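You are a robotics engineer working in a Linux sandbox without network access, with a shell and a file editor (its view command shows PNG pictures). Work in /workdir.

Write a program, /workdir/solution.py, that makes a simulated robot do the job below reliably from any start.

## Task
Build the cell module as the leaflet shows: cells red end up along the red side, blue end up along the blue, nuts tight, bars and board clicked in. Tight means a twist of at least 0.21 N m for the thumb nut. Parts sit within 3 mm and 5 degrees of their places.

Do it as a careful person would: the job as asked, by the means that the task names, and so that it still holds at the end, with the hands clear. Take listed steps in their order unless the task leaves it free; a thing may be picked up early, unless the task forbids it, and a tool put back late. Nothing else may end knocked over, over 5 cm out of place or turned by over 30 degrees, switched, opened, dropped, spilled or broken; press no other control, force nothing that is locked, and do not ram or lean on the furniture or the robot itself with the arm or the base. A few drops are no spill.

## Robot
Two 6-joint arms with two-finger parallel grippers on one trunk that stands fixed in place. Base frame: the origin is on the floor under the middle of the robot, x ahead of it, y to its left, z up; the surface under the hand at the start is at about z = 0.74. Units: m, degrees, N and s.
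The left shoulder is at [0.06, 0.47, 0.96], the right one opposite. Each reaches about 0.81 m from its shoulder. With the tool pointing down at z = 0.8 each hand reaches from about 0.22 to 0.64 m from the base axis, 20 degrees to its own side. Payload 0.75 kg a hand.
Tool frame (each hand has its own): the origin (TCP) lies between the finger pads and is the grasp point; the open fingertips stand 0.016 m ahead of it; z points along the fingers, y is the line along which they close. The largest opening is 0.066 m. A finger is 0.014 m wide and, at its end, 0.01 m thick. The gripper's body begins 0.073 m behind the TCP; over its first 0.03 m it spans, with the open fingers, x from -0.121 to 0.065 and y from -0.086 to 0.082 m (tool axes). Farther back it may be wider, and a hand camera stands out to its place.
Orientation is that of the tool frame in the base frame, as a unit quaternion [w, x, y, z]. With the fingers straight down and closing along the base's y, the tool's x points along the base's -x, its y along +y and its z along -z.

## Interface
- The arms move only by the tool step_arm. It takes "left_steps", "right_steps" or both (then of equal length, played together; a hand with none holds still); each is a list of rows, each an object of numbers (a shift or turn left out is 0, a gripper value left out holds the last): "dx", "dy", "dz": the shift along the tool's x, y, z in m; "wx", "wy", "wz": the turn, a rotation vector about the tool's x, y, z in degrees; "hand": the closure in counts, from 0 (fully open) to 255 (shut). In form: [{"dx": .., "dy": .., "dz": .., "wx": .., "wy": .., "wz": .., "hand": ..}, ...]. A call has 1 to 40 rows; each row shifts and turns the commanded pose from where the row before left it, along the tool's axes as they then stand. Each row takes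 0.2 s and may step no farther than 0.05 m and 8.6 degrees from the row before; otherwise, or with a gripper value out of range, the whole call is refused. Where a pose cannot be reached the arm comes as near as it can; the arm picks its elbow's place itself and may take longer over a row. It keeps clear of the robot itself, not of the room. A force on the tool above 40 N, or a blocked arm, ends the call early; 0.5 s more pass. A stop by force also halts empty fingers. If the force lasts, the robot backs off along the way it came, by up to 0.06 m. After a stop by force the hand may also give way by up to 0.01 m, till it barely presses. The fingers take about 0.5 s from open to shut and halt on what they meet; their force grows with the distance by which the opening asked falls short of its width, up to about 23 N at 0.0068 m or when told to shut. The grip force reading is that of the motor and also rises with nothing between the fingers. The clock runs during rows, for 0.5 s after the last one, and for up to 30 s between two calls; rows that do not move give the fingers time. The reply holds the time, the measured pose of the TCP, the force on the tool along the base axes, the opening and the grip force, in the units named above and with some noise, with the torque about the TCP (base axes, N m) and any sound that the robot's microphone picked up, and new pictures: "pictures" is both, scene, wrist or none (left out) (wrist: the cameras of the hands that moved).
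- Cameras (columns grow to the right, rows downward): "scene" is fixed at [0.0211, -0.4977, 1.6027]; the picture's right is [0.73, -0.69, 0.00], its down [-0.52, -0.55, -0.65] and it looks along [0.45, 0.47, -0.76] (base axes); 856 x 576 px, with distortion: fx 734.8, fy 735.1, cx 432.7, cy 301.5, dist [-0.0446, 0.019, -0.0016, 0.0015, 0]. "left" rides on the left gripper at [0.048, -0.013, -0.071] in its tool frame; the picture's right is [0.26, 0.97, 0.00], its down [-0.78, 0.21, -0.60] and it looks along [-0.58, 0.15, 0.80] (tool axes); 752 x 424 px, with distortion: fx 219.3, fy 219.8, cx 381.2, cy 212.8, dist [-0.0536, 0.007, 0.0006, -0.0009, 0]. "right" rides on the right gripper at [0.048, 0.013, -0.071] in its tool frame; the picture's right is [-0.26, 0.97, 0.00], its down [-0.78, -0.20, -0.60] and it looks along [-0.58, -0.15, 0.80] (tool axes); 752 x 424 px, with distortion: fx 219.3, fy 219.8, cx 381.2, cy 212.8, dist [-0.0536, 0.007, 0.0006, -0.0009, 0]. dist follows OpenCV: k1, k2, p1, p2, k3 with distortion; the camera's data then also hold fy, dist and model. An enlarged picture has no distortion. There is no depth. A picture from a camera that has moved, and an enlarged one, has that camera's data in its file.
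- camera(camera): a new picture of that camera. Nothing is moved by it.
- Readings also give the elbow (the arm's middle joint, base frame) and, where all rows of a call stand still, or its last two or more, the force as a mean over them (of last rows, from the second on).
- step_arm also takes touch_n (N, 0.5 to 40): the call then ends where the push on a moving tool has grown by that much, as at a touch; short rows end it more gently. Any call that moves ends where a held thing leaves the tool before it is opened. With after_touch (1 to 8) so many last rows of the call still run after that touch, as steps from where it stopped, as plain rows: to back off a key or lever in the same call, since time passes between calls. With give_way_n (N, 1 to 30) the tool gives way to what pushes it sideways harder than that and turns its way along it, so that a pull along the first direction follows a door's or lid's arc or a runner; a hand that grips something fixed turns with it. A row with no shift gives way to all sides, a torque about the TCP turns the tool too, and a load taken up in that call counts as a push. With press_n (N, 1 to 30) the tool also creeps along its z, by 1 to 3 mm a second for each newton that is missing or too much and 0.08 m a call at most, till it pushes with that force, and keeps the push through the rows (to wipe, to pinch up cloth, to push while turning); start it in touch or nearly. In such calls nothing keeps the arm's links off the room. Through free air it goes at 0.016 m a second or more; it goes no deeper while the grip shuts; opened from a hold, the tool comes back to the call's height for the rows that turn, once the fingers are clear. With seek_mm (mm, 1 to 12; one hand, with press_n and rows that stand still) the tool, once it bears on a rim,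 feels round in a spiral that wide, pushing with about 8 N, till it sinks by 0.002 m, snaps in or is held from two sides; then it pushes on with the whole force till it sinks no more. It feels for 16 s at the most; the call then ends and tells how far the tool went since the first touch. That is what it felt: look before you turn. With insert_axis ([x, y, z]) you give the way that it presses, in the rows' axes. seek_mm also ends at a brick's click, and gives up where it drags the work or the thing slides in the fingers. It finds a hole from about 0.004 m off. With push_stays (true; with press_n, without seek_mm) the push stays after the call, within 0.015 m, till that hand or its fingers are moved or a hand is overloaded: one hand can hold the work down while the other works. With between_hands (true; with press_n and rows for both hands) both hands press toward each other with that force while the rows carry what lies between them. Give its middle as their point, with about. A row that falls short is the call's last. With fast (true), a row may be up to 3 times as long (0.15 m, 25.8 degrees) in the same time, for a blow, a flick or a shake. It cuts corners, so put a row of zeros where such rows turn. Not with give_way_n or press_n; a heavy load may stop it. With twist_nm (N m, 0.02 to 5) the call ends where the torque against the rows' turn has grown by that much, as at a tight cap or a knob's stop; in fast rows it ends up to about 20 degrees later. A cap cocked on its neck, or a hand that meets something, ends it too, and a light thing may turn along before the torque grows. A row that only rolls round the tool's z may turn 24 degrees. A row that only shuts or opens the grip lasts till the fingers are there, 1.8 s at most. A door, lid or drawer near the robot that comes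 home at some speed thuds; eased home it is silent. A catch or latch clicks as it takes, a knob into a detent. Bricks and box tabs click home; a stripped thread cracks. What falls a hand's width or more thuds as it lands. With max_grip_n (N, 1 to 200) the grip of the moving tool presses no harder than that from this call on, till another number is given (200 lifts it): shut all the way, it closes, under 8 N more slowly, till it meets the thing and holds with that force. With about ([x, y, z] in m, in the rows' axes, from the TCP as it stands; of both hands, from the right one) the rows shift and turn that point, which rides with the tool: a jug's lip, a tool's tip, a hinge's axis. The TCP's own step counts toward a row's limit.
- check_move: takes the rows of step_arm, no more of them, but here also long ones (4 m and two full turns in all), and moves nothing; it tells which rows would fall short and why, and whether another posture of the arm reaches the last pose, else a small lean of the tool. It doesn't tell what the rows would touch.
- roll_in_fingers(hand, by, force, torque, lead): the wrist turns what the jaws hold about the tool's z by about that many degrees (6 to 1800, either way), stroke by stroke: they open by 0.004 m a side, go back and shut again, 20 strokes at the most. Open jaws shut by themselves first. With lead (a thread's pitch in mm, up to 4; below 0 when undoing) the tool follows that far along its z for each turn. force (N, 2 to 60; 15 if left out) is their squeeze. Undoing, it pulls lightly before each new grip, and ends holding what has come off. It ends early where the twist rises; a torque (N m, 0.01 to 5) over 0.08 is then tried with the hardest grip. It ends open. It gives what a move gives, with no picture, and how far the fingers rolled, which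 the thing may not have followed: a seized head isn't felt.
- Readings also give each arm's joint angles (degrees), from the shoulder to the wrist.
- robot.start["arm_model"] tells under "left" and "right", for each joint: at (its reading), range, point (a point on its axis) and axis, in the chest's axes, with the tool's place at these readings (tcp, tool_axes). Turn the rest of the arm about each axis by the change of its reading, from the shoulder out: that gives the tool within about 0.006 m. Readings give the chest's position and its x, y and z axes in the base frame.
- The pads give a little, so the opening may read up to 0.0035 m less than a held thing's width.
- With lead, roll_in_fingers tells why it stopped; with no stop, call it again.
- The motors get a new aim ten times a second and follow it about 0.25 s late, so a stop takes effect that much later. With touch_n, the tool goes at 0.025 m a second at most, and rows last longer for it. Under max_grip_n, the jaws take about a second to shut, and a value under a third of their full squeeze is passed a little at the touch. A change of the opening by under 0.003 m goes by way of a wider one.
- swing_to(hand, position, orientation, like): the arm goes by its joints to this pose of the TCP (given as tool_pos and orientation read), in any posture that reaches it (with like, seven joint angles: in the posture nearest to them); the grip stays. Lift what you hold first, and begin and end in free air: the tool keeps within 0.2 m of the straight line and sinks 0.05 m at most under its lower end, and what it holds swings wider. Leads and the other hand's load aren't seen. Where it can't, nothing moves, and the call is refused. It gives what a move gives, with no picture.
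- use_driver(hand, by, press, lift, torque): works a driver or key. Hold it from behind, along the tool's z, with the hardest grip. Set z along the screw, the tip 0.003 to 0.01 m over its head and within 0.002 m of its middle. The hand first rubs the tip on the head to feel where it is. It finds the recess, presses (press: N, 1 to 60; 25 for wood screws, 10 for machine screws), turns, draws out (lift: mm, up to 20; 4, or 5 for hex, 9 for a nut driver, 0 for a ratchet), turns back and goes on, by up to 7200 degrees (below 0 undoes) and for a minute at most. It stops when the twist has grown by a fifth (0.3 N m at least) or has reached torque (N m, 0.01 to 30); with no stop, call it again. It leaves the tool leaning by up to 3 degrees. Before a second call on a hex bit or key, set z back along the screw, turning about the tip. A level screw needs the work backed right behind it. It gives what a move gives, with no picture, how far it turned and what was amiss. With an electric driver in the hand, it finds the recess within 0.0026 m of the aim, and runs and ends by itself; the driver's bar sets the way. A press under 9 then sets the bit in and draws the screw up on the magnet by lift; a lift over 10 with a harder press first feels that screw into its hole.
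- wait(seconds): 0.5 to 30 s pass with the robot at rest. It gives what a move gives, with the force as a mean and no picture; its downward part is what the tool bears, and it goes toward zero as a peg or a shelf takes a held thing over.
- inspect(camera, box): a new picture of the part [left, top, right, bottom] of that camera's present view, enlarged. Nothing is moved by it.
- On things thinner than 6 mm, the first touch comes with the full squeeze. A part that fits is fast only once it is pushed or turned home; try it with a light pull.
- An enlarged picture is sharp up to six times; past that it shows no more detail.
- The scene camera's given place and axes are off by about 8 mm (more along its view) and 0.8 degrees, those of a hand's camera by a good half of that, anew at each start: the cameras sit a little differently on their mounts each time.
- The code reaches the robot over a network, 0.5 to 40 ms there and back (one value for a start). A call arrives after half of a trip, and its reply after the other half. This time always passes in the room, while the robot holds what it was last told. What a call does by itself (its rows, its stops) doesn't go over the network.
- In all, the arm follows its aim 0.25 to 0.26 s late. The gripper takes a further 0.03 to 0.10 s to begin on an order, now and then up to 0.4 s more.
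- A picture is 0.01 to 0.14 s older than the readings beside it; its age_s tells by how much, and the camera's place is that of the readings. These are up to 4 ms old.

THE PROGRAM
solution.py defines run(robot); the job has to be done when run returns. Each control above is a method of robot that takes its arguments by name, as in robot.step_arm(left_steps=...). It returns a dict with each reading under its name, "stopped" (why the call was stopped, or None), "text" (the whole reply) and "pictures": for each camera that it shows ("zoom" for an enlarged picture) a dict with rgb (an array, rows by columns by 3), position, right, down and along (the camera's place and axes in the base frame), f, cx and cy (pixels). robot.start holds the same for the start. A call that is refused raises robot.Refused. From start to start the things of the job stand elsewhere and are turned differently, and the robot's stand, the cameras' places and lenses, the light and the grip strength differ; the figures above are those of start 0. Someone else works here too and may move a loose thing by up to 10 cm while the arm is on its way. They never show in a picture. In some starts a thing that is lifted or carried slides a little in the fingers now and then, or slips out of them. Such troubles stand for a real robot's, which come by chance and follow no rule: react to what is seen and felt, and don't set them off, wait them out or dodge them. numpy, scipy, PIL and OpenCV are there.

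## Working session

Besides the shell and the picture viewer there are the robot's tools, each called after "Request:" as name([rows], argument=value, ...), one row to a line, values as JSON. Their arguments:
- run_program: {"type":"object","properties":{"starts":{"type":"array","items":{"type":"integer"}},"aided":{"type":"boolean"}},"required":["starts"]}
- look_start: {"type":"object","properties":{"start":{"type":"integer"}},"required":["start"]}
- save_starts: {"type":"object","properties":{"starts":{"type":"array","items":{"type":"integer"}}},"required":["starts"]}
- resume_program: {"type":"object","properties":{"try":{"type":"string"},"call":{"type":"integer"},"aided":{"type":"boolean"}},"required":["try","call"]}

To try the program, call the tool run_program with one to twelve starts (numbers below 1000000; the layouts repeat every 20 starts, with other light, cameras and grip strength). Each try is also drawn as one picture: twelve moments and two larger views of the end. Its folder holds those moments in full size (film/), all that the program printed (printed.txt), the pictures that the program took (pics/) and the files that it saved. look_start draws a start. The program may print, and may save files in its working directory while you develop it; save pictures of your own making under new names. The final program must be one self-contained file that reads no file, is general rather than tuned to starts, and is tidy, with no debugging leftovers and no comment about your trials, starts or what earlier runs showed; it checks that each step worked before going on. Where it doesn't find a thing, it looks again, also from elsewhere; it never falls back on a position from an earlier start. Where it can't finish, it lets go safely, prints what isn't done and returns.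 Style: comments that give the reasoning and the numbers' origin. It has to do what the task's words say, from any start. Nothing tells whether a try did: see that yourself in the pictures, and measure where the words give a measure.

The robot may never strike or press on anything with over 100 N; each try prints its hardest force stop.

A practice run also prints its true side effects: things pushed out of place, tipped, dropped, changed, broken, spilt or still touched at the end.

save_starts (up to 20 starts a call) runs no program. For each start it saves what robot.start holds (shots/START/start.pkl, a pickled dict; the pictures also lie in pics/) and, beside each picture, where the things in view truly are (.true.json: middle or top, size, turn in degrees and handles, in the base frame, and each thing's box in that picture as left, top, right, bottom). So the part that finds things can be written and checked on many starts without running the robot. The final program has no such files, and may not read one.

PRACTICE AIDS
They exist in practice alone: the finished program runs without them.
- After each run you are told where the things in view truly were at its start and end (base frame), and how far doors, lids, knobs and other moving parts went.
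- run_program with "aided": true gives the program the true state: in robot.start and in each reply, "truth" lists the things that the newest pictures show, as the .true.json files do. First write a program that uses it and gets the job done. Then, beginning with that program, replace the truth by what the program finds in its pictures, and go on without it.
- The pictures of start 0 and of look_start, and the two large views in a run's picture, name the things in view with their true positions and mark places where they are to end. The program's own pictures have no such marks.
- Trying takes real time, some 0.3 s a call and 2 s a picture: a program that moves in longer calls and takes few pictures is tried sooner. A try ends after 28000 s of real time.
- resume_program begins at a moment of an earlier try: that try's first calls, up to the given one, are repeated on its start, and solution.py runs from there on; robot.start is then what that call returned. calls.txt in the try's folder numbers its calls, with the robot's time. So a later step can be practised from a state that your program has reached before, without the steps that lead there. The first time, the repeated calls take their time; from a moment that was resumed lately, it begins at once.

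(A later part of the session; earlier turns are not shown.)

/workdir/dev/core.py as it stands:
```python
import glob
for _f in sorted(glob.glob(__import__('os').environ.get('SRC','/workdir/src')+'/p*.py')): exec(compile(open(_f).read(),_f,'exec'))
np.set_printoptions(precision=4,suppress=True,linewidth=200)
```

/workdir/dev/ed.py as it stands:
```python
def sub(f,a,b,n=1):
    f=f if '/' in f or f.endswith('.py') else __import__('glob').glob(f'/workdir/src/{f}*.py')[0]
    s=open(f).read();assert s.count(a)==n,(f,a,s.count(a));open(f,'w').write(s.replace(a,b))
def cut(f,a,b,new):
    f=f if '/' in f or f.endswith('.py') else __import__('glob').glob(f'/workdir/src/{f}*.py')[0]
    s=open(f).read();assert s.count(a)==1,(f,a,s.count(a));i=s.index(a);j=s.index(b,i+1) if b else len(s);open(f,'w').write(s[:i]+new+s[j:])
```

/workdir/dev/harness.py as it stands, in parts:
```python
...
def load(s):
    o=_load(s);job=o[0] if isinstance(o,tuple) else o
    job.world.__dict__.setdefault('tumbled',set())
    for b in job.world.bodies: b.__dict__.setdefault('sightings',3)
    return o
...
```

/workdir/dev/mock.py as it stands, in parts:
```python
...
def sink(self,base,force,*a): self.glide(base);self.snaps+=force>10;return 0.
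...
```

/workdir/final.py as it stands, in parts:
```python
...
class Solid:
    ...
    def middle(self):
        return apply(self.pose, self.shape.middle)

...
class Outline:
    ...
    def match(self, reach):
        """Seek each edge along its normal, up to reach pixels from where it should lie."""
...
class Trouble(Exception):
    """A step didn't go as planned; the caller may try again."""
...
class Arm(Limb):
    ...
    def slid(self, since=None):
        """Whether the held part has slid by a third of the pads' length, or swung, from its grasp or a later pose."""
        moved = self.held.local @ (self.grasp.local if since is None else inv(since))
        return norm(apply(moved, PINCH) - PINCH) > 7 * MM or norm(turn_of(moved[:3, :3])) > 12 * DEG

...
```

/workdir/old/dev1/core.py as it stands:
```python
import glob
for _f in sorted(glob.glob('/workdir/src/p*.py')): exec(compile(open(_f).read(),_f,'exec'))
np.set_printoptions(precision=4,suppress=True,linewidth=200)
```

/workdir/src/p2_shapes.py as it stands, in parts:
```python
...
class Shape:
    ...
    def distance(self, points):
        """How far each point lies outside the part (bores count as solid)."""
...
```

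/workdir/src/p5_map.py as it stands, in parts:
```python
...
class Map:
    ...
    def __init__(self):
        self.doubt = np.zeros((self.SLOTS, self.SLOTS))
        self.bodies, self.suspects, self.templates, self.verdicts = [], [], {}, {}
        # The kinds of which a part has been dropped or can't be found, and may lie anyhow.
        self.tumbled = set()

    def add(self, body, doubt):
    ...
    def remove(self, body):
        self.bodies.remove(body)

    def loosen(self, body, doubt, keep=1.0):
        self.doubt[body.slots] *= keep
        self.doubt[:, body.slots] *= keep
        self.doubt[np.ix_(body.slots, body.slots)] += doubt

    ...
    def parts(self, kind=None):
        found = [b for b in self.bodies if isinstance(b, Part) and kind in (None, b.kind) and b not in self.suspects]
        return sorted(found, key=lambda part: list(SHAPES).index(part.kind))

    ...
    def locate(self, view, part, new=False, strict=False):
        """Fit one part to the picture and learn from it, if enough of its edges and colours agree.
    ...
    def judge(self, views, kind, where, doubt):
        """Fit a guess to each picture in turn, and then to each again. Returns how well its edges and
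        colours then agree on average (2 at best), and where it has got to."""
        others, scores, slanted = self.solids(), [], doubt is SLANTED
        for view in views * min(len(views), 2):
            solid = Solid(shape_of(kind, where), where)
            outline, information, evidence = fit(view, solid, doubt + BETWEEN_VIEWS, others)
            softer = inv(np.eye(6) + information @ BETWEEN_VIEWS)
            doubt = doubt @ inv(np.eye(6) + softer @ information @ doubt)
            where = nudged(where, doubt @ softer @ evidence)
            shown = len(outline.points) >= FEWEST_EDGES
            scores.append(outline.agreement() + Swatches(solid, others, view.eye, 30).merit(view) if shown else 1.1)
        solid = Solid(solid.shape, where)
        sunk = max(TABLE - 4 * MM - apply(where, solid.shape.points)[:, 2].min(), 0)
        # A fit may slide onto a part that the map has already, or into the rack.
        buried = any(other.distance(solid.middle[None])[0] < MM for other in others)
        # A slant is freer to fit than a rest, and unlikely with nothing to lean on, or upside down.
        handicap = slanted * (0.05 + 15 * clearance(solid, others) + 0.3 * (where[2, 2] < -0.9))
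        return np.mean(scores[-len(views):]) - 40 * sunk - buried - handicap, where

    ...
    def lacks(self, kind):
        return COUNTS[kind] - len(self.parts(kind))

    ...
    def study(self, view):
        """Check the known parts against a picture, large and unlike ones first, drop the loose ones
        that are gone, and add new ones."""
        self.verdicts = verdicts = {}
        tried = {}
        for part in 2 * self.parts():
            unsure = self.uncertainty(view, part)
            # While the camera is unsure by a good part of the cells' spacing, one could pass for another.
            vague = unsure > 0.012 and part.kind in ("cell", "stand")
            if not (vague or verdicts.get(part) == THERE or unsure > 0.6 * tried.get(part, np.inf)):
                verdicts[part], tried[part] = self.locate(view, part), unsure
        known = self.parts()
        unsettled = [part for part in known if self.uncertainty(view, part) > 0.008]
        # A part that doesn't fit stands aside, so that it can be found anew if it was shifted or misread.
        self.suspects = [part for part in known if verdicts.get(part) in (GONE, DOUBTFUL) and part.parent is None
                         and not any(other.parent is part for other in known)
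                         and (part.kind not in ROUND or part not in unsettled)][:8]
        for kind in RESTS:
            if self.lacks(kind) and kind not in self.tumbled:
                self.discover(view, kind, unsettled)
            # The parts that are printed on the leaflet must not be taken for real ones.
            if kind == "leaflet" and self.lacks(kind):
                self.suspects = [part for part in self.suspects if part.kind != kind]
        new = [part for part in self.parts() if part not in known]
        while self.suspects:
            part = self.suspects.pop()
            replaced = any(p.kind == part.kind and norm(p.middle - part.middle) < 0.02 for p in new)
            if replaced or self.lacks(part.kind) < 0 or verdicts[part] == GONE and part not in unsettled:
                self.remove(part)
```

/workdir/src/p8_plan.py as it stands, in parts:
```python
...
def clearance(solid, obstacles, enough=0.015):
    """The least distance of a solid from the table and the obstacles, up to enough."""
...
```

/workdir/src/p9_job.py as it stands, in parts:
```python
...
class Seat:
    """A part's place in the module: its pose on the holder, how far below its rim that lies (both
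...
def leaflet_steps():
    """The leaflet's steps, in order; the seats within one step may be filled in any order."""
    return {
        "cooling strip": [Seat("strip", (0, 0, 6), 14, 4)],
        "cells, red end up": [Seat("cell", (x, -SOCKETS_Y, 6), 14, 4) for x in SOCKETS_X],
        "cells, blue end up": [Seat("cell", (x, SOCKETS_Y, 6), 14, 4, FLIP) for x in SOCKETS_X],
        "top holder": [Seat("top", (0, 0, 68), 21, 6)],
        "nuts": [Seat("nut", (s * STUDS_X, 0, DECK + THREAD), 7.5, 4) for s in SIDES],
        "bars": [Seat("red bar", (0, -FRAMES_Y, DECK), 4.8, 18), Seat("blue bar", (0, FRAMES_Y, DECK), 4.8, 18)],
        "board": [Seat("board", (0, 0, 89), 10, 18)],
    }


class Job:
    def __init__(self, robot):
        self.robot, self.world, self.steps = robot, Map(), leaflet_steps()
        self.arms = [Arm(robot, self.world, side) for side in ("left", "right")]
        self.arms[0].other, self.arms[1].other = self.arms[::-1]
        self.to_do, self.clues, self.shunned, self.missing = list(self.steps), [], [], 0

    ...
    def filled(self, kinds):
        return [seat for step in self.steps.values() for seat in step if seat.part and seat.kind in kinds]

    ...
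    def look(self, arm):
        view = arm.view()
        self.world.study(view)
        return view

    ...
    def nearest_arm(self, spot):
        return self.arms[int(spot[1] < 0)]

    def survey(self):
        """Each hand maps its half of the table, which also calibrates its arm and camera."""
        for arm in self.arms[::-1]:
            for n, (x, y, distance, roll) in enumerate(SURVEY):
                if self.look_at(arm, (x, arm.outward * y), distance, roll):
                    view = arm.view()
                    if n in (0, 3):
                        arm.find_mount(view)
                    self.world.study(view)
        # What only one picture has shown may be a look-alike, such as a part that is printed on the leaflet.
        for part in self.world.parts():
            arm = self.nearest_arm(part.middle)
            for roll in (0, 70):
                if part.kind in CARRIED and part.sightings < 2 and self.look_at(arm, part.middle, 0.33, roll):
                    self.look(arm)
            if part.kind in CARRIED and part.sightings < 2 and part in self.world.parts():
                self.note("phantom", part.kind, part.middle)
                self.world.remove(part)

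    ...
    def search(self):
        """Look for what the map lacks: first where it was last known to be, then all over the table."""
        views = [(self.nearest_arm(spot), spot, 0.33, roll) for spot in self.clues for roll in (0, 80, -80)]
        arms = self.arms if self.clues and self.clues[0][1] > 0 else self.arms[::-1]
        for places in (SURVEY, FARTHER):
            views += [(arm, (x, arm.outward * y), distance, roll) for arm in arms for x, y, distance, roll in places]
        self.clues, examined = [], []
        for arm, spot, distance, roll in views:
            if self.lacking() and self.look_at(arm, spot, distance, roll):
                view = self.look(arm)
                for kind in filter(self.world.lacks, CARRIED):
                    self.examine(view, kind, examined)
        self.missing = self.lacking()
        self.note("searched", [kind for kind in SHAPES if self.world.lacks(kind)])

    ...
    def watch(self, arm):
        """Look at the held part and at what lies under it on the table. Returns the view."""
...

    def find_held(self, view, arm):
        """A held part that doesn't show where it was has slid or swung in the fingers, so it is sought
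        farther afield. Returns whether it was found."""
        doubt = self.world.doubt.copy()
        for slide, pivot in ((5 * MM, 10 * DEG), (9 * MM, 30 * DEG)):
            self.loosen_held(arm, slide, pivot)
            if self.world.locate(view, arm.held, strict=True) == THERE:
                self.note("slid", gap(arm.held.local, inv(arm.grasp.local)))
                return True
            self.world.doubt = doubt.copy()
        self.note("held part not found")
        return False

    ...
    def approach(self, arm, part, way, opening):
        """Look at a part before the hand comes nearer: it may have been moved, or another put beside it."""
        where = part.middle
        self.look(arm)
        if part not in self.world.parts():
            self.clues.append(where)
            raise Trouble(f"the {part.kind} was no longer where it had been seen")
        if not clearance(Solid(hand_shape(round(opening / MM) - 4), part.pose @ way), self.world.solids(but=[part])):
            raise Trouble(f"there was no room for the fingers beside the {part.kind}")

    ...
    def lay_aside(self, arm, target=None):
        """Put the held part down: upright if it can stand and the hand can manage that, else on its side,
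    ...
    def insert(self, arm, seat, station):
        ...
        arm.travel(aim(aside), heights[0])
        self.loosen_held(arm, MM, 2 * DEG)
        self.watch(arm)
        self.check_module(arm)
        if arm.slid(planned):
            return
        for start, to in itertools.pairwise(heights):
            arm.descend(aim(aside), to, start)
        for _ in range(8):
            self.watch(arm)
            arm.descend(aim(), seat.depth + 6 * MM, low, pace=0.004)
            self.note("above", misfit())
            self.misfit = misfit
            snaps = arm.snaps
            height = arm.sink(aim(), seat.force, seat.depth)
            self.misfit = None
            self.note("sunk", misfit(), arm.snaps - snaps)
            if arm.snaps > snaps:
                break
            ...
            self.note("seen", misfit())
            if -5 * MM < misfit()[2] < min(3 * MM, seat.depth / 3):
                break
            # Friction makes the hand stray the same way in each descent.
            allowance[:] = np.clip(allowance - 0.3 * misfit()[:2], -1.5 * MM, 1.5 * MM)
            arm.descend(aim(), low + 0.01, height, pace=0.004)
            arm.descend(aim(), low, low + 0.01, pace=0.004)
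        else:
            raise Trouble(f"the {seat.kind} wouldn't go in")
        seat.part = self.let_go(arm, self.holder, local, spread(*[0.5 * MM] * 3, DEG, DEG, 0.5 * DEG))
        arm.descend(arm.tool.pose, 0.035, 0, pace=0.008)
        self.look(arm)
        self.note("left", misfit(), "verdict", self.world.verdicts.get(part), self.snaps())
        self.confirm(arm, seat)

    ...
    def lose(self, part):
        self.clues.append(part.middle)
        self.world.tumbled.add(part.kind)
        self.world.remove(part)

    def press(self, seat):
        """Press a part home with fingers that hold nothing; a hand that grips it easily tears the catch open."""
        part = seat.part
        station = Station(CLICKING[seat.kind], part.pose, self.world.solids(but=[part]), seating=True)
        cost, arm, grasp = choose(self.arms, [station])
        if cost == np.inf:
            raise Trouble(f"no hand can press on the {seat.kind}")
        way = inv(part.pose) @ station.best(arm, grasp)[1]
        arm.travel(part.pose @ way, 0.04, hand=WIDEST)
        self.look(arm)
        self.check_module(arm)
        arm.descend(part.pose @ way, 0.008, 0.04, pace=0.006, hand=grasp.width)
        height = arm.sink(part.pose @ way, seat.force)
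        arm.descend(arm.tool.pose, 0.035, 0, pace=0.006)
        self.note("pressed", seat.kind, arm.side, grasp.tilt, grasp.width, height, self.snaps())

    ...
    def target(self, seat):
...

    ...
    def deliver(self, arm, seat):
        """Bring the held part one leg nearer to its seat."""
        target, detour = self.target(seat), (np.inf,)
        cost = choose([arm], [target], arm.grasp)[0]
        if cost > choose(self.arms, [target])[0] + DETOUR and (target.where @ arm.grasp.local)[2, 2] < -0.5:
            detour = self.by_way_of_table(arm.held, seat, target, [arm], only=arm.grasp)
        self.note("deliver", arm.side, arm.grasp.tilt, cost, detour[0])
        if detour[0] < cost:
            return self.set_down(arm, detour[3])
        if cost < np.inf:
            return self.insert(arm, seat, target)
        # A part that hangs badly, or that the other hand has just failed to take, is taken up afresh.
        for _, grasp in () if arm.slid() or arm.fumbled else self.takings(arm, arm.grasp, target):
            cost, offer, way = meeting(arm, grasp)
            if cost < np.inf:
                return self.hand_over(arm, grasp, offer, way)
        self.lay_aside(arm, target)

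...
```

View /workdir/v/a.png

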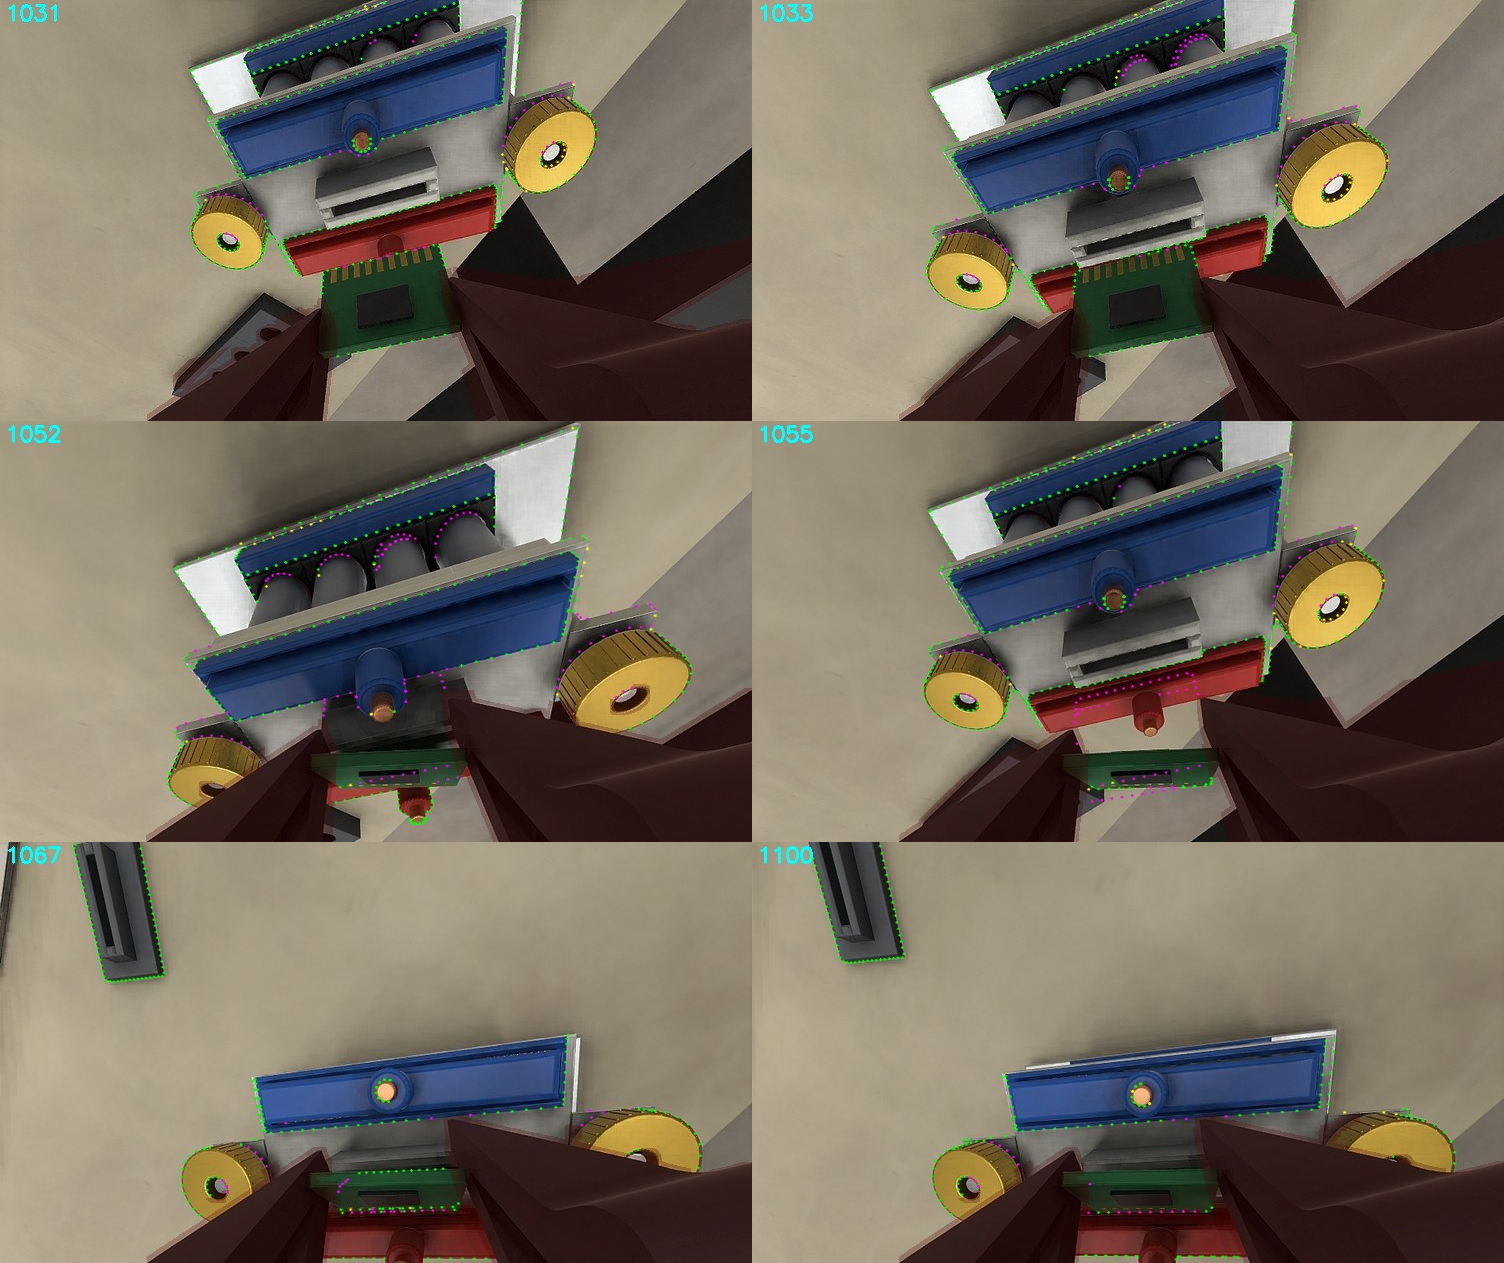

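```bash
cd /workdir; cat > dev/sinks.py <<'E'
"""sinks.py kind runs...: each sink of that kind, with the heights on its way"""
import sys,re,glob
kind=sys.argv[1]
for run in sys.argv[2:]:
  for d in sorted(glob.glob(f'/workdir/runs/{run}_start*')):
    try: L=open(d+'/log.txt').read().split('\n');S=open(d+'/spy.txt').read().split('\n')
    except OSError: continue
    calls={};last=None
    for l in S:
        m=re.match(r'\s+#(\d+) t=\d+ (\w+) . (\d+) .*?\[(.*?)\] F \[(.*?)\] w (\S+)',l)
        if m: last=int(m[1]);calls[last]=[m[2],int(m[3]),float(m[4].split(',')[2]),float(m[5].split(',')[2]),'snap' in l,None]
        elif 'goal' in l and last: calls[last][5]=l
    held=None
    for l in L:
        m=re.match(r'(\d+) t=\d+ took (.*?) \[.*\] (\S+)',l)
        if m: held=m[2];w=m[3]
        m=re.match(r'(\d+) t=\d+ deliver (\w+) (\S+)',l)
        if m: tilt=m[3]
        m=re.match(r'(\d+) t=\d+ above \[(.*?)\|',l)
        if m: a=int(m[1]);ab=m[2]
        m=re.match(r'(\d+) t=\d+ sunk \[(.*?)\|.*\] (-?\d+)',l)
        if m and held and kind in held:
            z0=float(ab.split()[2])-calls[a][2]*1e3
            seq=' '.join(('p' if calls[n][5] is None else '')+'%.1f'%(calls[n][2]*1e3+z0)+'*'*calls[n][4] for n in range(a+1,int(m[1])+1) if n in calls)
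            print(d.split('/')[-1][:3],d.split('start')[-1],w,tilt,'|',ab,'|',seq[:110],'|',m[2],m[3])
E
python dev/sinks.py board 021 022 023 028 | awk '!(s[$1$2]++>2)' | cut -c1-190
```

```text
021 10 0.0388 8 | -0.5 -0.4 15.5 | 12.2 8.5 6.5 3.1 1.1* | -1.2 0.9 1.0 1
021 11 0.0388 16 | 0.5 -0.8 15.4 | 12.3 9.2 6.0 2.7 1.3* | 0.2 -0.1 1.4 1
021 12 0.0389 0 | -0.3 -0.1 15.5 | 12.2 9.7 6.5 3.0 1.6* | -0.4 0.5 1.6 1
021 13 0.0387 40 | 0.4 -2.0 16.0 | 13.9 10.7 9.9 9.4 p1.7* | 1.6 0.3 1.8 1
021 15 0.0389 16 | -0.4 -1.3 14.5 | 10.6 8.3 5.5 2.4 1.5* | -0.6 1.0 1.5 1
021 2 0.0389 8 | 0.1 -0.5 15.8 | 12.4 12.0 6.8 6.0 2.1 0.7* | -0.6 1.0 0.7 1
021 7 0.0387 0 | 0.4 -1.3 16.5 | 13.4 10.6 8.1 7.8 p1.3 -0.0* | 0.4 -0.6 -0.0 1
021 8 0.0392 24 | 0.7 -0.4 15.6 | 12.4 8.8 6.2 3.9 1.5* | 0.3 0.0 1.4 1
021 9 0.0388 16 | -0.2 0.3 15.7 | 11.4 9.5 5.2 2.9 1.7* | -0.3 -0.9 1.8 1
022 21 0.0063 16 | -1.7 0.1 16.2 | 14.7 12.3 6.6 6.9 6.1 p1.7 0.5* | 0.2 -0.1 0.4 1
022 22 0.039 8 | -0.7 0.4 15.5 | 14.1 9.1 6.0 4.8 2.2* | 0.1 0.1 2.2 1
022 25 0.0388 8 | -0.5 -0.5 16.0 | 12.5 10.4 9.6 5.2 2.4 1.5* | 0.4 2.6 1.5 1
022 26 0.039 24 | -0.8 0.6 16.5 | 14.0 10.4 9.5 9.0 p1.8* | 0.7 0.3 1.9 1
022 28 0.0391 24 | -0.8 0.3 15.3 | 12.8 10.1 9.1 3.2 1.4* | -1.4 1.6 1.4 1
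022 34 0.0057 46 | 1.0 -1.4 15.2 | 11.9 10.1 8.9 5.1 2.1 1.0* | -1.0 1.2 0.9 1
022 36 0.039 32 | -1.3 0.6 16.8 | 13.9 11.6 9.3 5.7 2.4 1.0* | 0.1 1.7 1.3 1
022 37 0.039 0 | -0.6 -0.8 15.3 | 12.0 10.8 9.6 p5.4 3.0 1.3* | -0.3 1.7 1.2 1
022 38 0.0389 8 | -0.6 0.7 14.9 | 11.4 8.7 5.2 2.7 1.5* | -0.6 0.7 1.5 1
022 39 0.0056 32 | -0.2 -1.0 15.9 | 14.3 10.6 9.1 8.6 p4.8 3.6 0.8* | -0.5 -1.1 0.9 1
023 43 0.0389 16 | 0.1 0.7 16.6 | 13.8 10.9 10.2 9.2 p2.7 1.4* | 2.1 -0.2 1.4 1
023 44 0.0389 40 | 0.5 -1.2 16.0 | 13.2 11.0 9.7 9.2 p2.8 1.2* | 0.4 0.2 1.0 1
023 47 0.0388 0 | -0.3 -0.1 16.2 | 13.3 10.2 6.9 4.7 2.8* | -0.2 -0.6 2.7 1
023 51 0.0391 16 | 0.7 0.2 16.0 | 12.2 9.8 8.5 5.5 2.1 0.7* | 1.1 1.4 0.7 1
023 52 0.0389 0 | -0.5 0.2 15.7 | 12.4 9.3 6.3 3.3 0.6 -0.1* | -0.1 0.7 -0.1 1
023 55 0.0387 16 | -0.1 0.2 16.1 | 13.2 10.2 7.6 3.9 2.1* | -0.3 0.5 2.1 1
023 56 0.0389 32 | -0.6 0.9 15.9 | 13.3 11.2 8.6 5.4 2.5 0.9* | -0.4 1.3 1.1 1
023 57 0.039 0 | -0.3 -0.6 17.1 | 13.8 11.0 8.2 4.3 3.3 1.4* | -0.6 1.1 1.4 1
023 59 0.0059 32 | -1.5 1.2 14.8 | 11.2 10.0 5.9 3.7 0.5* | 0.1 -1.1 0.7 1
023 62 0.0386 8 | 0.6 0.0 15.7 | 12.2 9.6 9.4 5.3 1.2* | -0.4 0.7 1.2 1
028 200 0.0389 0 | -0.0 -0.3 16.3 | 13.9 9.6 6.3 3.2 2.6 1.7* | 0.5 -0.1 1.7 1
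028 201 0.0062 16 | 0.4 -0.1 16.7 | 14.2 12.7 12.0 p8.5 6.9 4.9 3.9* | -0.2 -1.0 3.8 1
028 203 0.0388 16 | 0.2 -0.4 15.8 | 12.8 10.9 10.5 p9.7 p9.2 p6.5 6.3 6.1 p6.2 p5.5 p-3.7 -4.0 -4.4 p-4.7 p-8.6 -9.9 | -1.3 15.4 -9.9 0
028 203 0.0388 16 | 1.3 -1.9 14.9 | 12.8 9.8 5.6 2.9 -1.6 -2.8 -5.9 -6.5 -12.4 | 0.9 -4.9 -12.5 0
028 203 0.0388 16 | 1.1 0.6 15.5 | 12.0 9.7 6.0 3.4 0.7 -3.0 -5.4 -7.3 -9.7 | -0.8 -1.9 -9.7 0
028 204 0.0063 0 | -1.0 -0.5 16.2 | 12.1 9.9 7.2 4.9 3.0* | 0.9 -0.5 2.8 1
028 205 0.0388 8 | -0.6 1.6 16.3 | 11.5 10.6 10.1 9.3 p3.3 1.7* | -1.2 1.7 1.6 1
028 206 0.0387 24 | -1.0 0.3 16.2 | 13.4 10.3 8.6 5.2 2.9 1.6* | -0.1 0.6 1.6 1
028 207 0.0386 0 | -1.0 1.2 12.1 | 10.5 6.9 6.7 p5.0 p1.9* | 0.1 0.1 1.9 1
028 208 0.0386 24 | -0.1 -0.7 15.3 | 12.7 10.3 7.8 4.5 1.7* | -1.2 1.3 1.7 1
028 209 0.0385 16 | -0.5 -0.5 16.8 | 14.0 11.6 9.5 5.7 2.7 1.3* | 0.2 -1.3 1.2 1
028 210 0.0386 8 | -1.5 0.9 14.5 | 13.7 9.9 6.0 3.5 1.7* | 1.3 -0.0 1.5 1
028 211 0.0386 16 | -1.0 -0.6 15.8 | 12.8 10.3 8.9 5.8 2.3 1.1* | 1.1 1.1 1.2 1
```

```bash
cd /workdir; python dev/sinks.py bar 023 028 | cut -c1-170 | cut -d' ' -f2- ; echo; python dev/sinks.py top 023 028 | cut -c1-190 | cut -d' ' -f2- | grep -E " p[0-9]{2}|p[4-9]\."; echo; python dev/sinks.py cell 023 028 | cut -c1-190 | cut -d' ' -f2- | grep -E " p[0-9]{2}|p[4-9]\."
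```

```text
43 0.0118 0 | 0.2 0.7 10.8 | 7.4 5.3 4.8 4.1 p-0.2* | 2.5 0.7 -0.3 1
43 0.0116 0 | 0.3 0.5 11.0 | 7.5 5.1 4.9 3.8 p0.2* | 2.0 -0.1 0.2 1
44 0.0117 16 | 1.2 -0.3 9.7 | 7.0 4.2 -0.1* | 1.6 0.4 -0.1 1
44 0.0113 0 | 0.7 -0.0 11.1 | 8.0 4.9 4.0 3.6 p-0.2* | 0.2 0.8 -0.3 1
47 0.012 0 | -1.5 -0.7 10.2 | 7.4 3.9 2.9 -0.4* | -0.8 -0.2 -0.3 1
47 0.012 0 | -0.5 -0.6 11.3 | 8.5 4.9 2.4 1.1 -0.0* | -0.1 -1.2 -0.0 1
51 0.0118 0 | 0.5 -0.7 10.7 | 7.2 4.1 2.0 0.8* | 1.3 0.1 0.7 1
51 0.0118 0 | 0.8 -0.2 8.7 | 7.0 3.2 1.2 -0.8* | 1.0 0.8 -0.7 1
52 0.0115 0 | -0.3 1.2 10.7 | 8.2 4.8 1.6 -0.9* | -0.1 0.3 -0.9 1
52 0.0116 8 | -0.7 0.5 10.5 | 7.3 2.9 2.7 -1.0* | -0.2 0.7 -0.9 1
55 0.0118 0 | -0.7 0.1 12.1 | 8.2 6.2 4.0 1.2 -0.1* | -0.1 0.6 -0.1 1
55 0.0118 0 | 0.7 -0.6 10.1 | 6.0 3.5 1.5 -0.1* | -0.2 0.6 -0.1 1
56 0.0118 0 | -1.3 0.4 10.0 | 6.5 4.0 1.4 0.1* | -0.3 1.0 0.1 1
56 0.012 0 | -0.6 0.1 10.8 | 7.8 4.8 2.4 -0.2* | -0.3 1.2 -0.2 1
57 0.0118 0 | -0.4 0.1 9.8 | 6.0 3.2 1.5 0.5* | -0.4 1.0 0.4 1
57 0.0118 0 | 0.5 -1.5 10.2 | 7.6 5.5 2.5 1.3 p0.5* | -0.7 1.2 0.4 1
59 0.0116 0 | 0.8 -0.0 10.7 | 8.3 4.7 1.3 0.2 -0.6* | -0.0 -1.0 -0.6 1
59 0.012 0 | 0.6 0.8 12.4 | 10.4 8.8 4.3 1.6 0.3* | 0.5 -0.7 0.2 1
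62 0.0118 0 | 0.2 0.7 11.5 | 8.4 5.4 2.6 0.4 -0.8* | -0.4 0.9 -0.7 1
62 0.0118 0 | 0.4 -0.1 9.7 | 6.3 3.6 0.7 -0.5* | 0.0 0.4 -0.4 1
200 0.0115 0 | 0.1 0.6 10.9 | 7.7 3.6 0.9 -0.5* | 0.1 -0.3 -0.5 1
200 0.0115 0 | 0.6 -0.1 10.5 | 8.8 4.8 2.5 0.6 -0.7* | 0.5 -0.7 -0.7 1
201 0.0118 0 | 1.1 0.5 4.0 | 1.5 0.2* | -0.1 0.9 0.2 1
201 0.0119 16 | 0.3 0.4 12.4 | 8.6 7.4 5.0 3.8 p0.6* | 0.2 1.0 0.5 1
203 0.0119 0 | -0.7 0.5 10.4 | 6.8 4.9 4.5 p4.0 p2.6 p2.0 2.4 p2.4 p2.2 p2.0 | -1.3 0.7 1.8 0
203 0.0119 0 | 2.5 -0.2 10.2 | 7.7 5.0 3.5 2.7 p0.0* | 2.3 0.5 -0.1 1
203 0.0119 0 | 0.1 -0.8 10.2 | 6.6 6.0 5.5 p4.7 p3.8 p3.3 | -1.5 0.4 3.2 0
203 0.0119 0 | 1.6 -0.9 10.8 | 8.0 4.3 2.2 0.5* | 1.7 0.2 0.4 1
204 0.0119 16 | -0.3 -0.2 11.9 | 8.6 4.5 3.2 0.7 -0.1* | -0.3 -0.1 -0.1 1
204 0.0118 0 | 1.6 0.4 9.9 | 7.3 5.3 2.2 0.5* | 1.4 -0.8 0.4 1
205 0.0117 0 | -1.7 1.4 11.5 | 8.4 5.7 4.3 1.1 -0.2* | -1.2 1.5 -0.4 1
205 0.0114 8 | -1.0 0.2 11.2 | 8.0 5.2 4.2 1.2 0.2* | -1.0 1.6 0.2 1
206 0.0115 0 | -0.4 1.2 10.9 | 6.9 6.0 2.0 0.8 0.0* | 0.0 0.6 -0.1 1
206 0.0115 0 | 0.9 0.3 11.1 | 7.7 6.3 2.6 1.1 0.3* | 0.0 0.1 0.3 1
207 0.0116 0 | 0.3 -0.5 10.1 | 7.2 4.4 1.9 0.4* | 0.2 -0.7 0.3 1
207 0.0116 0 | 0.7 -0.2 10.2 | 8.0 4.8 2.6 1.0* | 0.5 -0.6 0.9 1
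208 0.0117 0 | -0.3 -0.6 9.4 | 5.9 3.8 1.5 0.1* | -0.8 1.0 0.1 1
208 0.0116 0 | -1.2 -0.8 5.0 | 3.6 2.4 p0.4 p-0.4* | -0.9 1.0 -0.3 1
209 0.0118 0 | -1.0 -0.6 10.1 | 6.3 5.0 3.2 2.7 p1.2 p-0.7* | -1.1 -0.7 -0.8 1
209 0.0116 0 | 0.3 -1.2 11.1 | 8.5 5.1 2.8 0.9 -0.4* | 0.6 -0.7 -0.4 1
210 0.0117 0 | 0.9 -0.1 11.4 | 7.7 5.1 3.2 0.6 -0.4* | 1.3 0.2 -0.5 1
210 0.0117 0 | -0.3 0.2 9.8 | 6.9 4.4 1.4 0.1* | 1.8 0.2 0.0 1
211 0.0114 0 | 0.1 0.2 10.5 | 7.4 4.8 2.1 -0.1* | 1.2 1.7 -0.1 1
211 0.0115 0 | 0.2 0.3 9.4 | 6.7 5.2 4.4 p0.6* | 0.6 1.0 0.6 1

208 0.0504 0 | 1.5 -1.0 26.9 | 23.9 21.6 20.5 20.6 p20.6 | 0.1 1.6 20.7 0
209 0.0504 0 | -0.1 -0.1 26.6 | 20.9 20.3 19.2 18.9 p10.5 6.8 3.3 1.0 -0.2 -0.2 p-0.3 | -0.7 -0.6 -0.7 0

43 0.02 0 | 1.4 1.1 18.1 | 15.4 15.2 p15.2 | -3.2 0.5 15.1 0
44 0.0202 -16 | -0.7 -0.4 18.7 | 15.9 14.4 14.3 p14.5 | -1.3 -0.0 14.6 0
44 0.0202 -16 | 1.4 0.9 21.6 | 16.2 16.6 14.7 10.2 9.7 p5.2 4.2 1.0 1.0 p0.9 | 0.9 0.7 1.1 0
47 0.02 16 | -0.3 -0.2 15.6 | 14.4 13.3 p10.2 10.6 p7.5 7.3 4.1 2.0 p1.3 | -0.3 -1.2 1.3 0
47 0.0202 16 | -1.2 0.1 24.0 | 25.8 p20.2 18.1 15.6 13.6 13.6 p7.5 2.9 1.3 1.4 1.2 p0.8 | -0.2 -0.6 0.6 0
47 0.0202 16 | -0.8 -0.5 22.0 | 20.7 15.1 14.7 13.5 p9.1 5.8 0.8 0.8 1.0 p0.9 | -0.0 -0.6 0.9 0
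50 0.0197 0 | -1.2 -0.7 16.2 | 13.6 13.3 p8.3 6.5 1.4 1.1 1.1 p1.0 | -0.7 0.0 1.0 0
51 0.0199 -8 | -0.1 0.5 21.3 | 21.5 p14.7 13.0 10.9 9.3 p4.8 1.9 0.8 0.7 p0.7 | 0.8 0.4 0.6 0
51 0.0198 0 | 0.2 0.8 19.4 | 20.5 p15.7 14.6 13.5 p9.9 9.5 5.0 4.1 p1.4 1.3 1.2 p1.3 | 0.8 1.2 1.2 0
51 0.0201 0 | -0.3 -0.4 16.6 | 15.4 14.7 p12.5 | 1.2 0.4 12.5 0
51 0.0198 0 | -0.3 0.8 20.7 | 19.0 17.3 12.9 12.7 p7.7 4.4 1.9 0.9 0.7 p0.7 | -0.3 1.6 0.6 0
51 0.0198 0 | 0.7 1.2 21.8 | 22.2 p17.5 14.9 12.1 9.1 5.9 3.3 1.9 1.8 p1.7 | -1.1 0.9 1.6 0
51 0.0198 0 | 1.4 -0.9 16.3 | 16.2 15.2 p14.6 | -1.5 1.2 14.6 0
51 0.0198 0 | 1.5 1.8 23.7 | 23.0 17.8 14.3 13.2 12.0 p8.0 7.3 3.0 0.1 0.3 p0.2 | 1.7 0.7 0.2 0
52 0.02 0 | 0.6 -1.4 18.1 | 15.2 13.9 13.1 p8.4 4.8 3.1 1.5 1.4 p1.5 | -1.7 -1.9 1.4 0
52 0.02 0 | 2.5 -0.6 18.4 | 15.4 14.2 14.1 p14.1 | -3.2 1.2 14.0 0
55 0.0198 0 | 2.3 0.9 22.7 | 22.4 19.3 17.1 p13.0 11.1 8.4 5.3 3.7 0.8 1.0 p0.9 | 1.2 0.4 1.0 0
55 0.0201 8 | -1.1 -0.3 19.7 | 16.5 16.2 13.9 p7.4 3.2 3.0 1.3 1.2 p1.4 | 0.3 0.8 1.2 0
55 0.0201 0 | 2.4 1.4 17.9 | 14.6 13.7 13.2 p10.0 6.1 4.0 1.7 1.5 p1.3 | -1.0 -1.0 1.1 0
56 0.0201 8 | 0.3 0.9 21.8 | 18.3 16.8 13.4 13.2 p9.2 5.6 5.1 1.3 1.3 p1.2 | -0.6 0.2 1.5 0
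56 0.0201 8 | -1.4 0.3 19.8 | 17.4 15.0 14.6 p10.6 8.6 4.6 2.1 2.0 p2.0 | -0.4 -0.4 2.3 0
56 0.0198 16 | -0.5 -0.2 17.8 | 15.6 14.3 14.2 p8.6 3.6 1.5 1.1 1.3 p1.3 | -0.3 0.3 1.3 0
57 0.0202 16 | -0.8 0.3 18.7 | 15.2 13.1 12.9 p7.8 3.6 1.0 0.8 0.7 p0.7 | -1.0 0.8 0.7 0
62 0.0201 16 | 1.8 0.7 18.7 | 18.1 18.2 p14.1 14.8 p12.8 | -0.3 -0.8 12.8 0
62 0.0201 16 | -0.7 0.5 17.4 | 16.6 9.8 9.9 11.5 p6.7 4.0 1.4 1.4 p1.5 | 0.3 -1.3 1.5 0
62 0.0196 0 | 0.9 -1.5 19.1 | 16.0 14.6 13.7 p9.2 7.2 3.4 0.5 0.4 p0.5 | -1.0 -1.5 0.6 0
62 0.0196 0 | 1.6 -2.4 18.6 | 15.2 13.5 13.4 p7.8 4.5 1.6 1.2 1.1 p1.1 | -1.0 -1.3 1.0 0
62 0.0199 0 | -0.6 0.4 22.7 | 21.6 18.9 14.8 13.2 13.0 p8.8 7.6 6.4 p2.7 1.8 0.3 p0.4 | -0.8 -0.9 0.6 0
62 0.02 0 | 0.2 -0.1 20.8 | 16.7 14.7 13.0 12.5 p6.9 4.4 1.6 0.3 0.2 p0.2 | -1.3 -0.7 0.3 0
200 0.0201 16 | -2.7 -0.3 16.0 | 14.6 13.1 p11.4 | 1.3 -1.2 11.5 0
200 0.0202 8 | -0.4 -0.3 20.8 | 18.3 16.3 13.5 13.5 p7.8 5.2 2.0 1.7 1.6 p1.7 | -0.2 -0.0 1.6 0
201 0.0198 8 | 0.6 0.6 21.7 | 20.9 17.6 15.2 15.1 p14.9 | 0.6 0.7 14.9 0
201 0.02 8 | -0.6 1.4 25.6 | 25.6 21.2 19.1 15.7 14.8 p14.7 | 0.6 0.5 14.6 0
201 0.02 8 | -1.5 -2.3 20.9 | 16.6 15.3 15.1 p14.9 | 1.4 0.9 14.9 0
201 0.02 0 | -0.3 -1.2 21.9 | 21.2 19.3 p15.2 13.2 13.3 p10.9 | 0.6 -2.2 10.9 0
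202 0.02 16 | -0.2 -1.0 19.0 | 16.0 11.5 10.9 11.2 p4.3 0.7 0.4 0.5 p0.6 | -1.0 0.8 0.6 0
202 0.0197 0 | 0.5 0.6 18.7 | 15.6 15.2 13.3 p8.3 7.8 7.4 p2.0 1.3 1.3 p1.4 | -0.6 0.8 1.2 0
202 0.0201 0 | -0.6 -0.2 20.6 | 17.0 14.0 13.0 12.9 p6.8 4.5 0.4 0.3 0.4 p0.4 | -0.8 0.7 0.3 0
204 0.02 0 | -2.7 -0.1 15.0 | 13.6 13.5 p9.7 8.3 6.3 2.9 1.3 p1.2 | 0.1 0.1 1.3 0
204 0.0201 0 | -1.8 -0.2 16.7 | 18.2 p16.6 | 1.1 -0.1 16.6 0
204 0.0201 0 | 0.7 -1.4 22.8 | 19.8 19.5 14.9 14.5 p13.8 | -0.2 0.6 13.7 0
204 0.0199 0 | 1.5 0.1 18.9 | 17.4 14.4 13.2 p8.9 7.3 3.5 1.1 1.0 p0.9 | 1.0 -0.6 0.9 0
205 0.0198 0 | -2.0 -0.7 17.2 | 15.7 15.1 p15.0 | 1.5 2.5 14.9 0
206 0.0197 0 | 0.5 -0.6 19.6 | 17.2 13.4 12.8 12.6 p6.7 3.5 1.0 0.9 p0.8 | -0.6 -0.7 0.8 0
207 0.0198 -8 | -3.5 0.1 25.6 | 23.7 21.0 18.3 15.4 14.9 p10.5 8.1 5.0 1.8 1.6 p1.8 | -0.4 -0.5 1.8 0
207 0.0198 -8 | 0.5 0.4 21.1 | 21.0 17.0 15.1 14.9 p10.4 6.6 4.9 2.6 2.1 p2.2 | -0.3 -0.2 1.9 0
208 0.02 0 | -1.8 -1.3 17.3 | 16.9 12.9 12.7 p7.5 7.4 5.0 p0.9 1.0 p0.9 | 0.1 0.1 0.9 0
208 0.0198 0 | -1.5 -1.7 17.4 | 17.1 15.4 p11.4 10.0 7.6 4.4 1.1 1.0 p1.2 | -0.0 0.6 1.3 0
209 0.0196 0 | 0.6 -0.2 19.4 | 16.5 15.0 15.0 p15.0 | 1.8 -0.1 14.9 0
209 0.02 16 | 0.0 -1.9 21.3 | 17.8 15.6 14.0 12.7 p6.1 3.0 1.5 1.1 p1.0 | 0.3 -1.3 1.1 0
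209 0.0197 0 | 0.3 1.6 20.2 | 18.2 13.9 13.2 13.0 p8.1 4.8 1.8 0.4 0.3 p0.3 | 0.8 -0.2 0.3 0
209 0.02 0 | -0.3 0.5 17.1 | 14.8 14.4 p14.4 | 3.4 -0.1 14.3 0
209 0.02 0 | -1.6 0.5 15.3 | 13.4 12.8 p8.3 5.6 3.3 0.5 0.1 p0.1 | -0.8 0.3 0.1 0
211 0.02 -8 | -0.1 1.3 10.2 | 7.9 8.9 p7.3 | -1.1 1.5 7.3 0
211 0.02 -8 | 1.3 -0.2 22.4 | 24.7 p18.5 18.1 14.8 13.6 p11.0 | -2.4 3.5 11.2 0
211 0.02 24 | -0.4 -0.2 12.9 | 13.2 p9.3 8.0 5.6 2.7 1.2 p1.1 | 0.3 -0.4 1.3 0
211 0.02 24 | 2.3 0.6 22.1 | 19.2 19.7 p13.7 15.5 p10.7 10.5 8.9 p5.3 4.7 3.2 p0.6 0.7 p0.6 | 0.4 -0.8 1.1 0
211 0.0201 8 | -0.2 1.3 20.1 | 17.6 12.6 12.1 11.9 p7.9 4.9 2.4 0.2 0.0 p0.0 | -0.1 0.5 0.3 0
```

```bash
cd /workdir; cat > /tmp/e.py <<'E'
from ed import *
sub('p9','''Seat("red bar", (0, -FRAMES_Y, DECK), 4.8, 18), Seat("blue bar", (0, FRAMES_Y, DECK), 4.8, 18)''','''Seat("red bar", (0, -FRAMES_Y, DECK), 4.8, 12), Seat("blue bar", (0, FRAMES_Y, DECK), 4.8, 12)''')
sub('p9','''(0, 0, 89), 10, 18)''','''(0, 0, 89), 10, 12)''')
sub('p9','''height = arm.sink(part.pose @ way, seat.force)''','''height = arm.sink(part.pose @ way, seat.force + 6)''')
sub('p9','''            if self.world.locate(view, arm.held, strict=True) == THERE:
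''','''            if self.world.locate(view, arm.held, strict=True) == THERE:
                self.world.verdicts[arm.held] = THERE
''')
sub('p9','''        for _ in range(8):
            self.watch(arm)
''','''        for attempt in range(7):
            self.watch(arm)
            # A push on the rim may swing the part between the pads; then it has to be taken up afresh.
            if attempt == 6 or attempt and (self.world.verdicts.get(part) != THERE or arm.slid(planned)):
                arm.fumbled = True
                raise Trouble(f"the {seat.kind} wouldn't go in")
''')
sub('p9','''        else:
            raise Trouble(f"the {seat.kind} wouldn't go in")
        seat.part''','''        seat.part''')
sub('p9','''        target, detour = self.target(seat), (np.inf,)
''','''        target, detour = self.target(seat), (np.inf,)
        if arm.fumbled:
            return self.lay_aside(arm, target)
''')
sub('p9','''        # A part that hangs badly, or that the other hand has just failed to take, is taken up afresh.
        for _, grasp in () if arm.slid() or arm.fumbled else''','''        # A part that hangs badly is taken up afresh.
        for _, grasp in () if arm.slid() else''')
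# clues
sub('p9','''self.to_do, self.clues, self.shunned, self.missing = list(self.steps), [], [], 0''','''self.to_do, self.shunned, self.missing = list(self.steps), [], 0''')
sub('p9','''        views = [(self.nearest_arm(spot), spot, 0.33, roll) for spot in self.clues for roll in (0, 80, -80)]
        arms = self.arms if self.clues and self.clues[0][1] > 0 else self.arms[::-1]
''','''        clues = [part.middle for part in self.world.lost[::-1] if self.world.lacks(part.kind)][:3]
        views = [(self.nearest_arm(spot), spot, 0.33, roll) for roll in (0, 80, -80) for spot in clues]
        arms = self.arms if clues and clues[0][1] > 0 else self.arms[::-1]
''')
sub('p9','''        self.clues, examined = [], []
''','''        self.world.lost, examined = [], []
''')
sub('p9','''        where = part.middle
        self.look(arm)
        if part not in self.world.parts():
            self.clues.append(where)
''','''        self.look(arm)
        if part not in self.world.parts():
''')
sub('p9','''        self.clues.append(part.middle)
        self.world.tumbled.add(part.kind)
        self.world.remove(part)
''','''        self.world.tumbled.add(part.kind)
        self.world.forget(part)
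''')
sub('p5','''    def loosen(self, body''','''    def forget(self, part):
        """Drop a part that isn't where it was; that place remains the first one to search."""
        part.local, part.parent = part.pose, None
        self.lost.append(part)
        self.remove(part)

    def loosen(self, body''')
sub('p5','''        self.tumbled = set()
''','''        self.tumbled, self.lost = set(), []
''')
sub('p5','''            if replaced or self.lacks(part.kind) < 0 or verdicts[part] == GONE and part not in unsettled:
                self.remove(part)''','''            if replaced or self.lacks(part.kind) < 0:
                self.remove(part)
            elif verdicts[part] == GONE and part not in unsettled:
                self.forget(part)''')
sub('p5','''        buried = any(other.distance(solid.middle[None])[0] < MM for other in others)
''','''        buried = any(other.distance(solid.middle[None])[0] < MM for other in others)
        # What seems to lean on the leaflet is printed on it.
        buried |= slanted and clearance(solid, self.parts("leaflet")) < 0.01
''')
E
PYTHONPATH=dev python /tmp/e.py; grep -n "clues" src/*.py; sed -i "s/job.world.__dict__.setdefault('tumbled',set())/job.world.__dict__.setdefault('tumbled',set());job.world.__dict__.setdefault('lost',[])/" dev/harness.py; dev/W 028 204 1150 1190 180; echo; dev/W 028 209 25 45 220; dev/W 028 209 318 335 180;  dev/W 028 209 962 1000 180; echo; dev/W 028 211 28 50 220
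```

```text
src/p9_job.py:115:        clues = [part.middle for part in self.world.lost[::-1] if self.world.lacks(part.kind)][:3]
src/p9_job.py:116:        views = [(self.nearest_arm(spot), spot, 0.33, roll) for roll in (0, 80, -80) for spot in clues]
src/p9_job.py:117:        arms = self.arms if clues and clues[0][1] > 0 else self.arms[::-1]
   look#1152 0 board=0.47/0.72/1.0 
1152 t=1747 fetch board right 40 cost 9.542 (338.2 -33.7 754.9)
   look#1158 4 red bar=0.60/0.90/0.4 board=0.58/0.91/1.0 
   look#1160 1 board=0.47/0.76/1.0 
1164 t=1779 took board [2.0 1.3 3.2|-0.1 0.2 1.1] 0.0003
1165 t=1780 TROUBLE the board wasn't between the fingers
   look#1168 9 leaflet=0.67/0.78/0.4 
   ranked#1168 board x1 1.99R(342.0 -32.2 743.6)t90 y119 1.53R(352.5 -25.7 743.5)t90 y-58
   look#1174 3 nut=0.70/0.99/0.6 
   look#1177 4 nut=0.68/0.93/0.5 
   ranked#1177 board x3 1.96R(342.1 -32.2 743.8)t90 y119 1.95R(342.1 -32.2 743.8)t90 y119 1.95R(342.1 -32.2 743.8)t90 y119 1.36R(352.9 -25.9 743.7)t90 y-61
1177 t=1797 recognised board 1.957
1177 t=1797 searched []
1177 t=1797 fetch board right -8 cost 9.78 (342.1 -32.2 743.8)
   look#1180 4 +board=0.99/0.96/1.0 
1185 t=1814 took board [0.8 0.8 -0.4|-0.1 0.1 -0.0] 0.0387
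   look#1187 3 board=1.00/0.95/0.8 
1187 t=1815 deliver right -8 inf inf

30 t=82 fetch strip left -16 cost 5.867 (509.0 51.5 762.0)
  !#36 stops so far: 1, the hardest at 40 N / stopped in row 5 (left hand): the force on the tool passed its limit at 40 N (the readings are from after the stop); the commanded pose is now the measured one
36 t=98 TROUBLE the left arm was stopped: stopped in row 5 (left hand): the force on the tool passed its limit at 40 N (the readings are from after the stop); the commanded pose is now the measured one
37 t=101 fetch strip right 32 cost 7.52 (510.1 50.3 762.0)
324 t=499 sunk [0.7 -0.2 0.9|-0.1 -0.2 0.1] 0
   look#326 3 cell=1.00/0.98/0.6 
326 t=500 seen [1.4 1.5 1.3|0.8 -0.7 -0.0]
   look#330 5 nut=0.00/0.04/0.5 ('GONE', ['nut'])
330 t=504 left [1.2 1.3 0.3|1.0 -0.3 0.0] verdict 3 0
   look#333 17 cell=0.68/0.93/0.9 +nut=1.00/1.02/1.0 
333 t=511 searched []
333 t=511 fetch cell left 0 cost 7.057 (428.0 195.9 779.8)
966 t=1434 done -0.6491 (303.5 -59.6 740.2) 63.71
966 t=1434 fetch red bar right 0 cost 0.6396 (407.6 -349.2 755.0)
  !#976 stops so far: 2, the hardest at 40 N / stopped in row 1 (right hand): the force on the tool passed its limit at 40 N (the readings are from after the stop); the commanded p
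976 t=1455 took red bar [0.4 -1.4 -0.3|0.0 -0.1 0.3] 0.0171
977 t=1456 TROUBLE the red bar wasn't between the fingers
   ranked#980 red bar x1 2.02R(407.2 -347.2 755.3)t0 y-89 2.00R(407.2 -348.2 755.3)t0 y91
   ranked#989 red bar x3 2.00R(407.7 -347.4 755.3)t0 y-89 2.00R(407.7 -347.3 755.3)t0 y-89 2.00R(407.7 -347.3 755.3)t0 y-89 1.99R(407.7 -347.3 755.3)t0 y91
989 t=1473 recognised red bar 1.998
989 t=1473 searched []
989 t=1473 fetch red bar right 0 cost 1.507 (407.7 -347.4 755.3)
   look#992 2 +red bar=1.00/1.01/1.0 
997 t=1490 took red bar [1.1 -1.3 0.7|-0.1 -0.0 -0.1] 0.0118
   look#999 2 red bar=1.00/1.01/0.5 
999 t=1491 deliver right 0 1.478 inf

   look#28 12 cell=0.94/0.41/1.0 
28 t=78 fetch strip left 32 cost 10.94 (565.2 6.3 762.0)
   SLIDE#31 strip 13.33 0.79->0.98 133 120
   SLIDE#33 strip -13.33 0.52->0.75 87 61
   look#33 0 leaflet=0.00/0.15/0.7 strip=0.00/0.67/0.9 stand=0.00/0.42/0.4 +leaflet=0.84/0.66/0.8 +leaflet=0.81/0.66/0.7 +strip=0.75/0.82/0.9 ('GONE', ['strip'])
33 t=90 TROUBLE the strip was no longer where it had been seen
34 t=94 fetch strip left 40 cost 11.58 (635.4 38.0 763.0)
   look#37 1 leaflet=0.10/0.28/0.8 stand=0.00/0.65/0.3 nut=0.24/0.65/1.0 +nut=0.86/0.88/1.0 ('GONE', ['nut'])
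   SLIDE#39 strip -13.33 0.84->0.98 111 118
   look#39 2 leaflet=0.29/0.41/0.4 
  !#42 stops so far: 1, the hardest at 40 N / stopped in row 3 (left hand): the force on the tool passed its limit at 40 N (the readings are from after the stop); the commanded pose is now the measured one
42 t=105 TROUBLE the left arm was stopped: stopped in row 3 (left hand): the force on the tool passed its limit at 40 N (the readings are from after the stop); the commanded pose is now the measured one
43 t=108 fetch strip left 40 cost 12.77 (644.1 33.6 763.3)
   look#46 2 leaflet=0.25/0.43/0.9 stand=0.43/0.85/0.4 +leaflet=0.87/0.84/0.7 ('GONE', ['leaflet'])
   look#48 3 stand=0.00/0.76/0.2 
```

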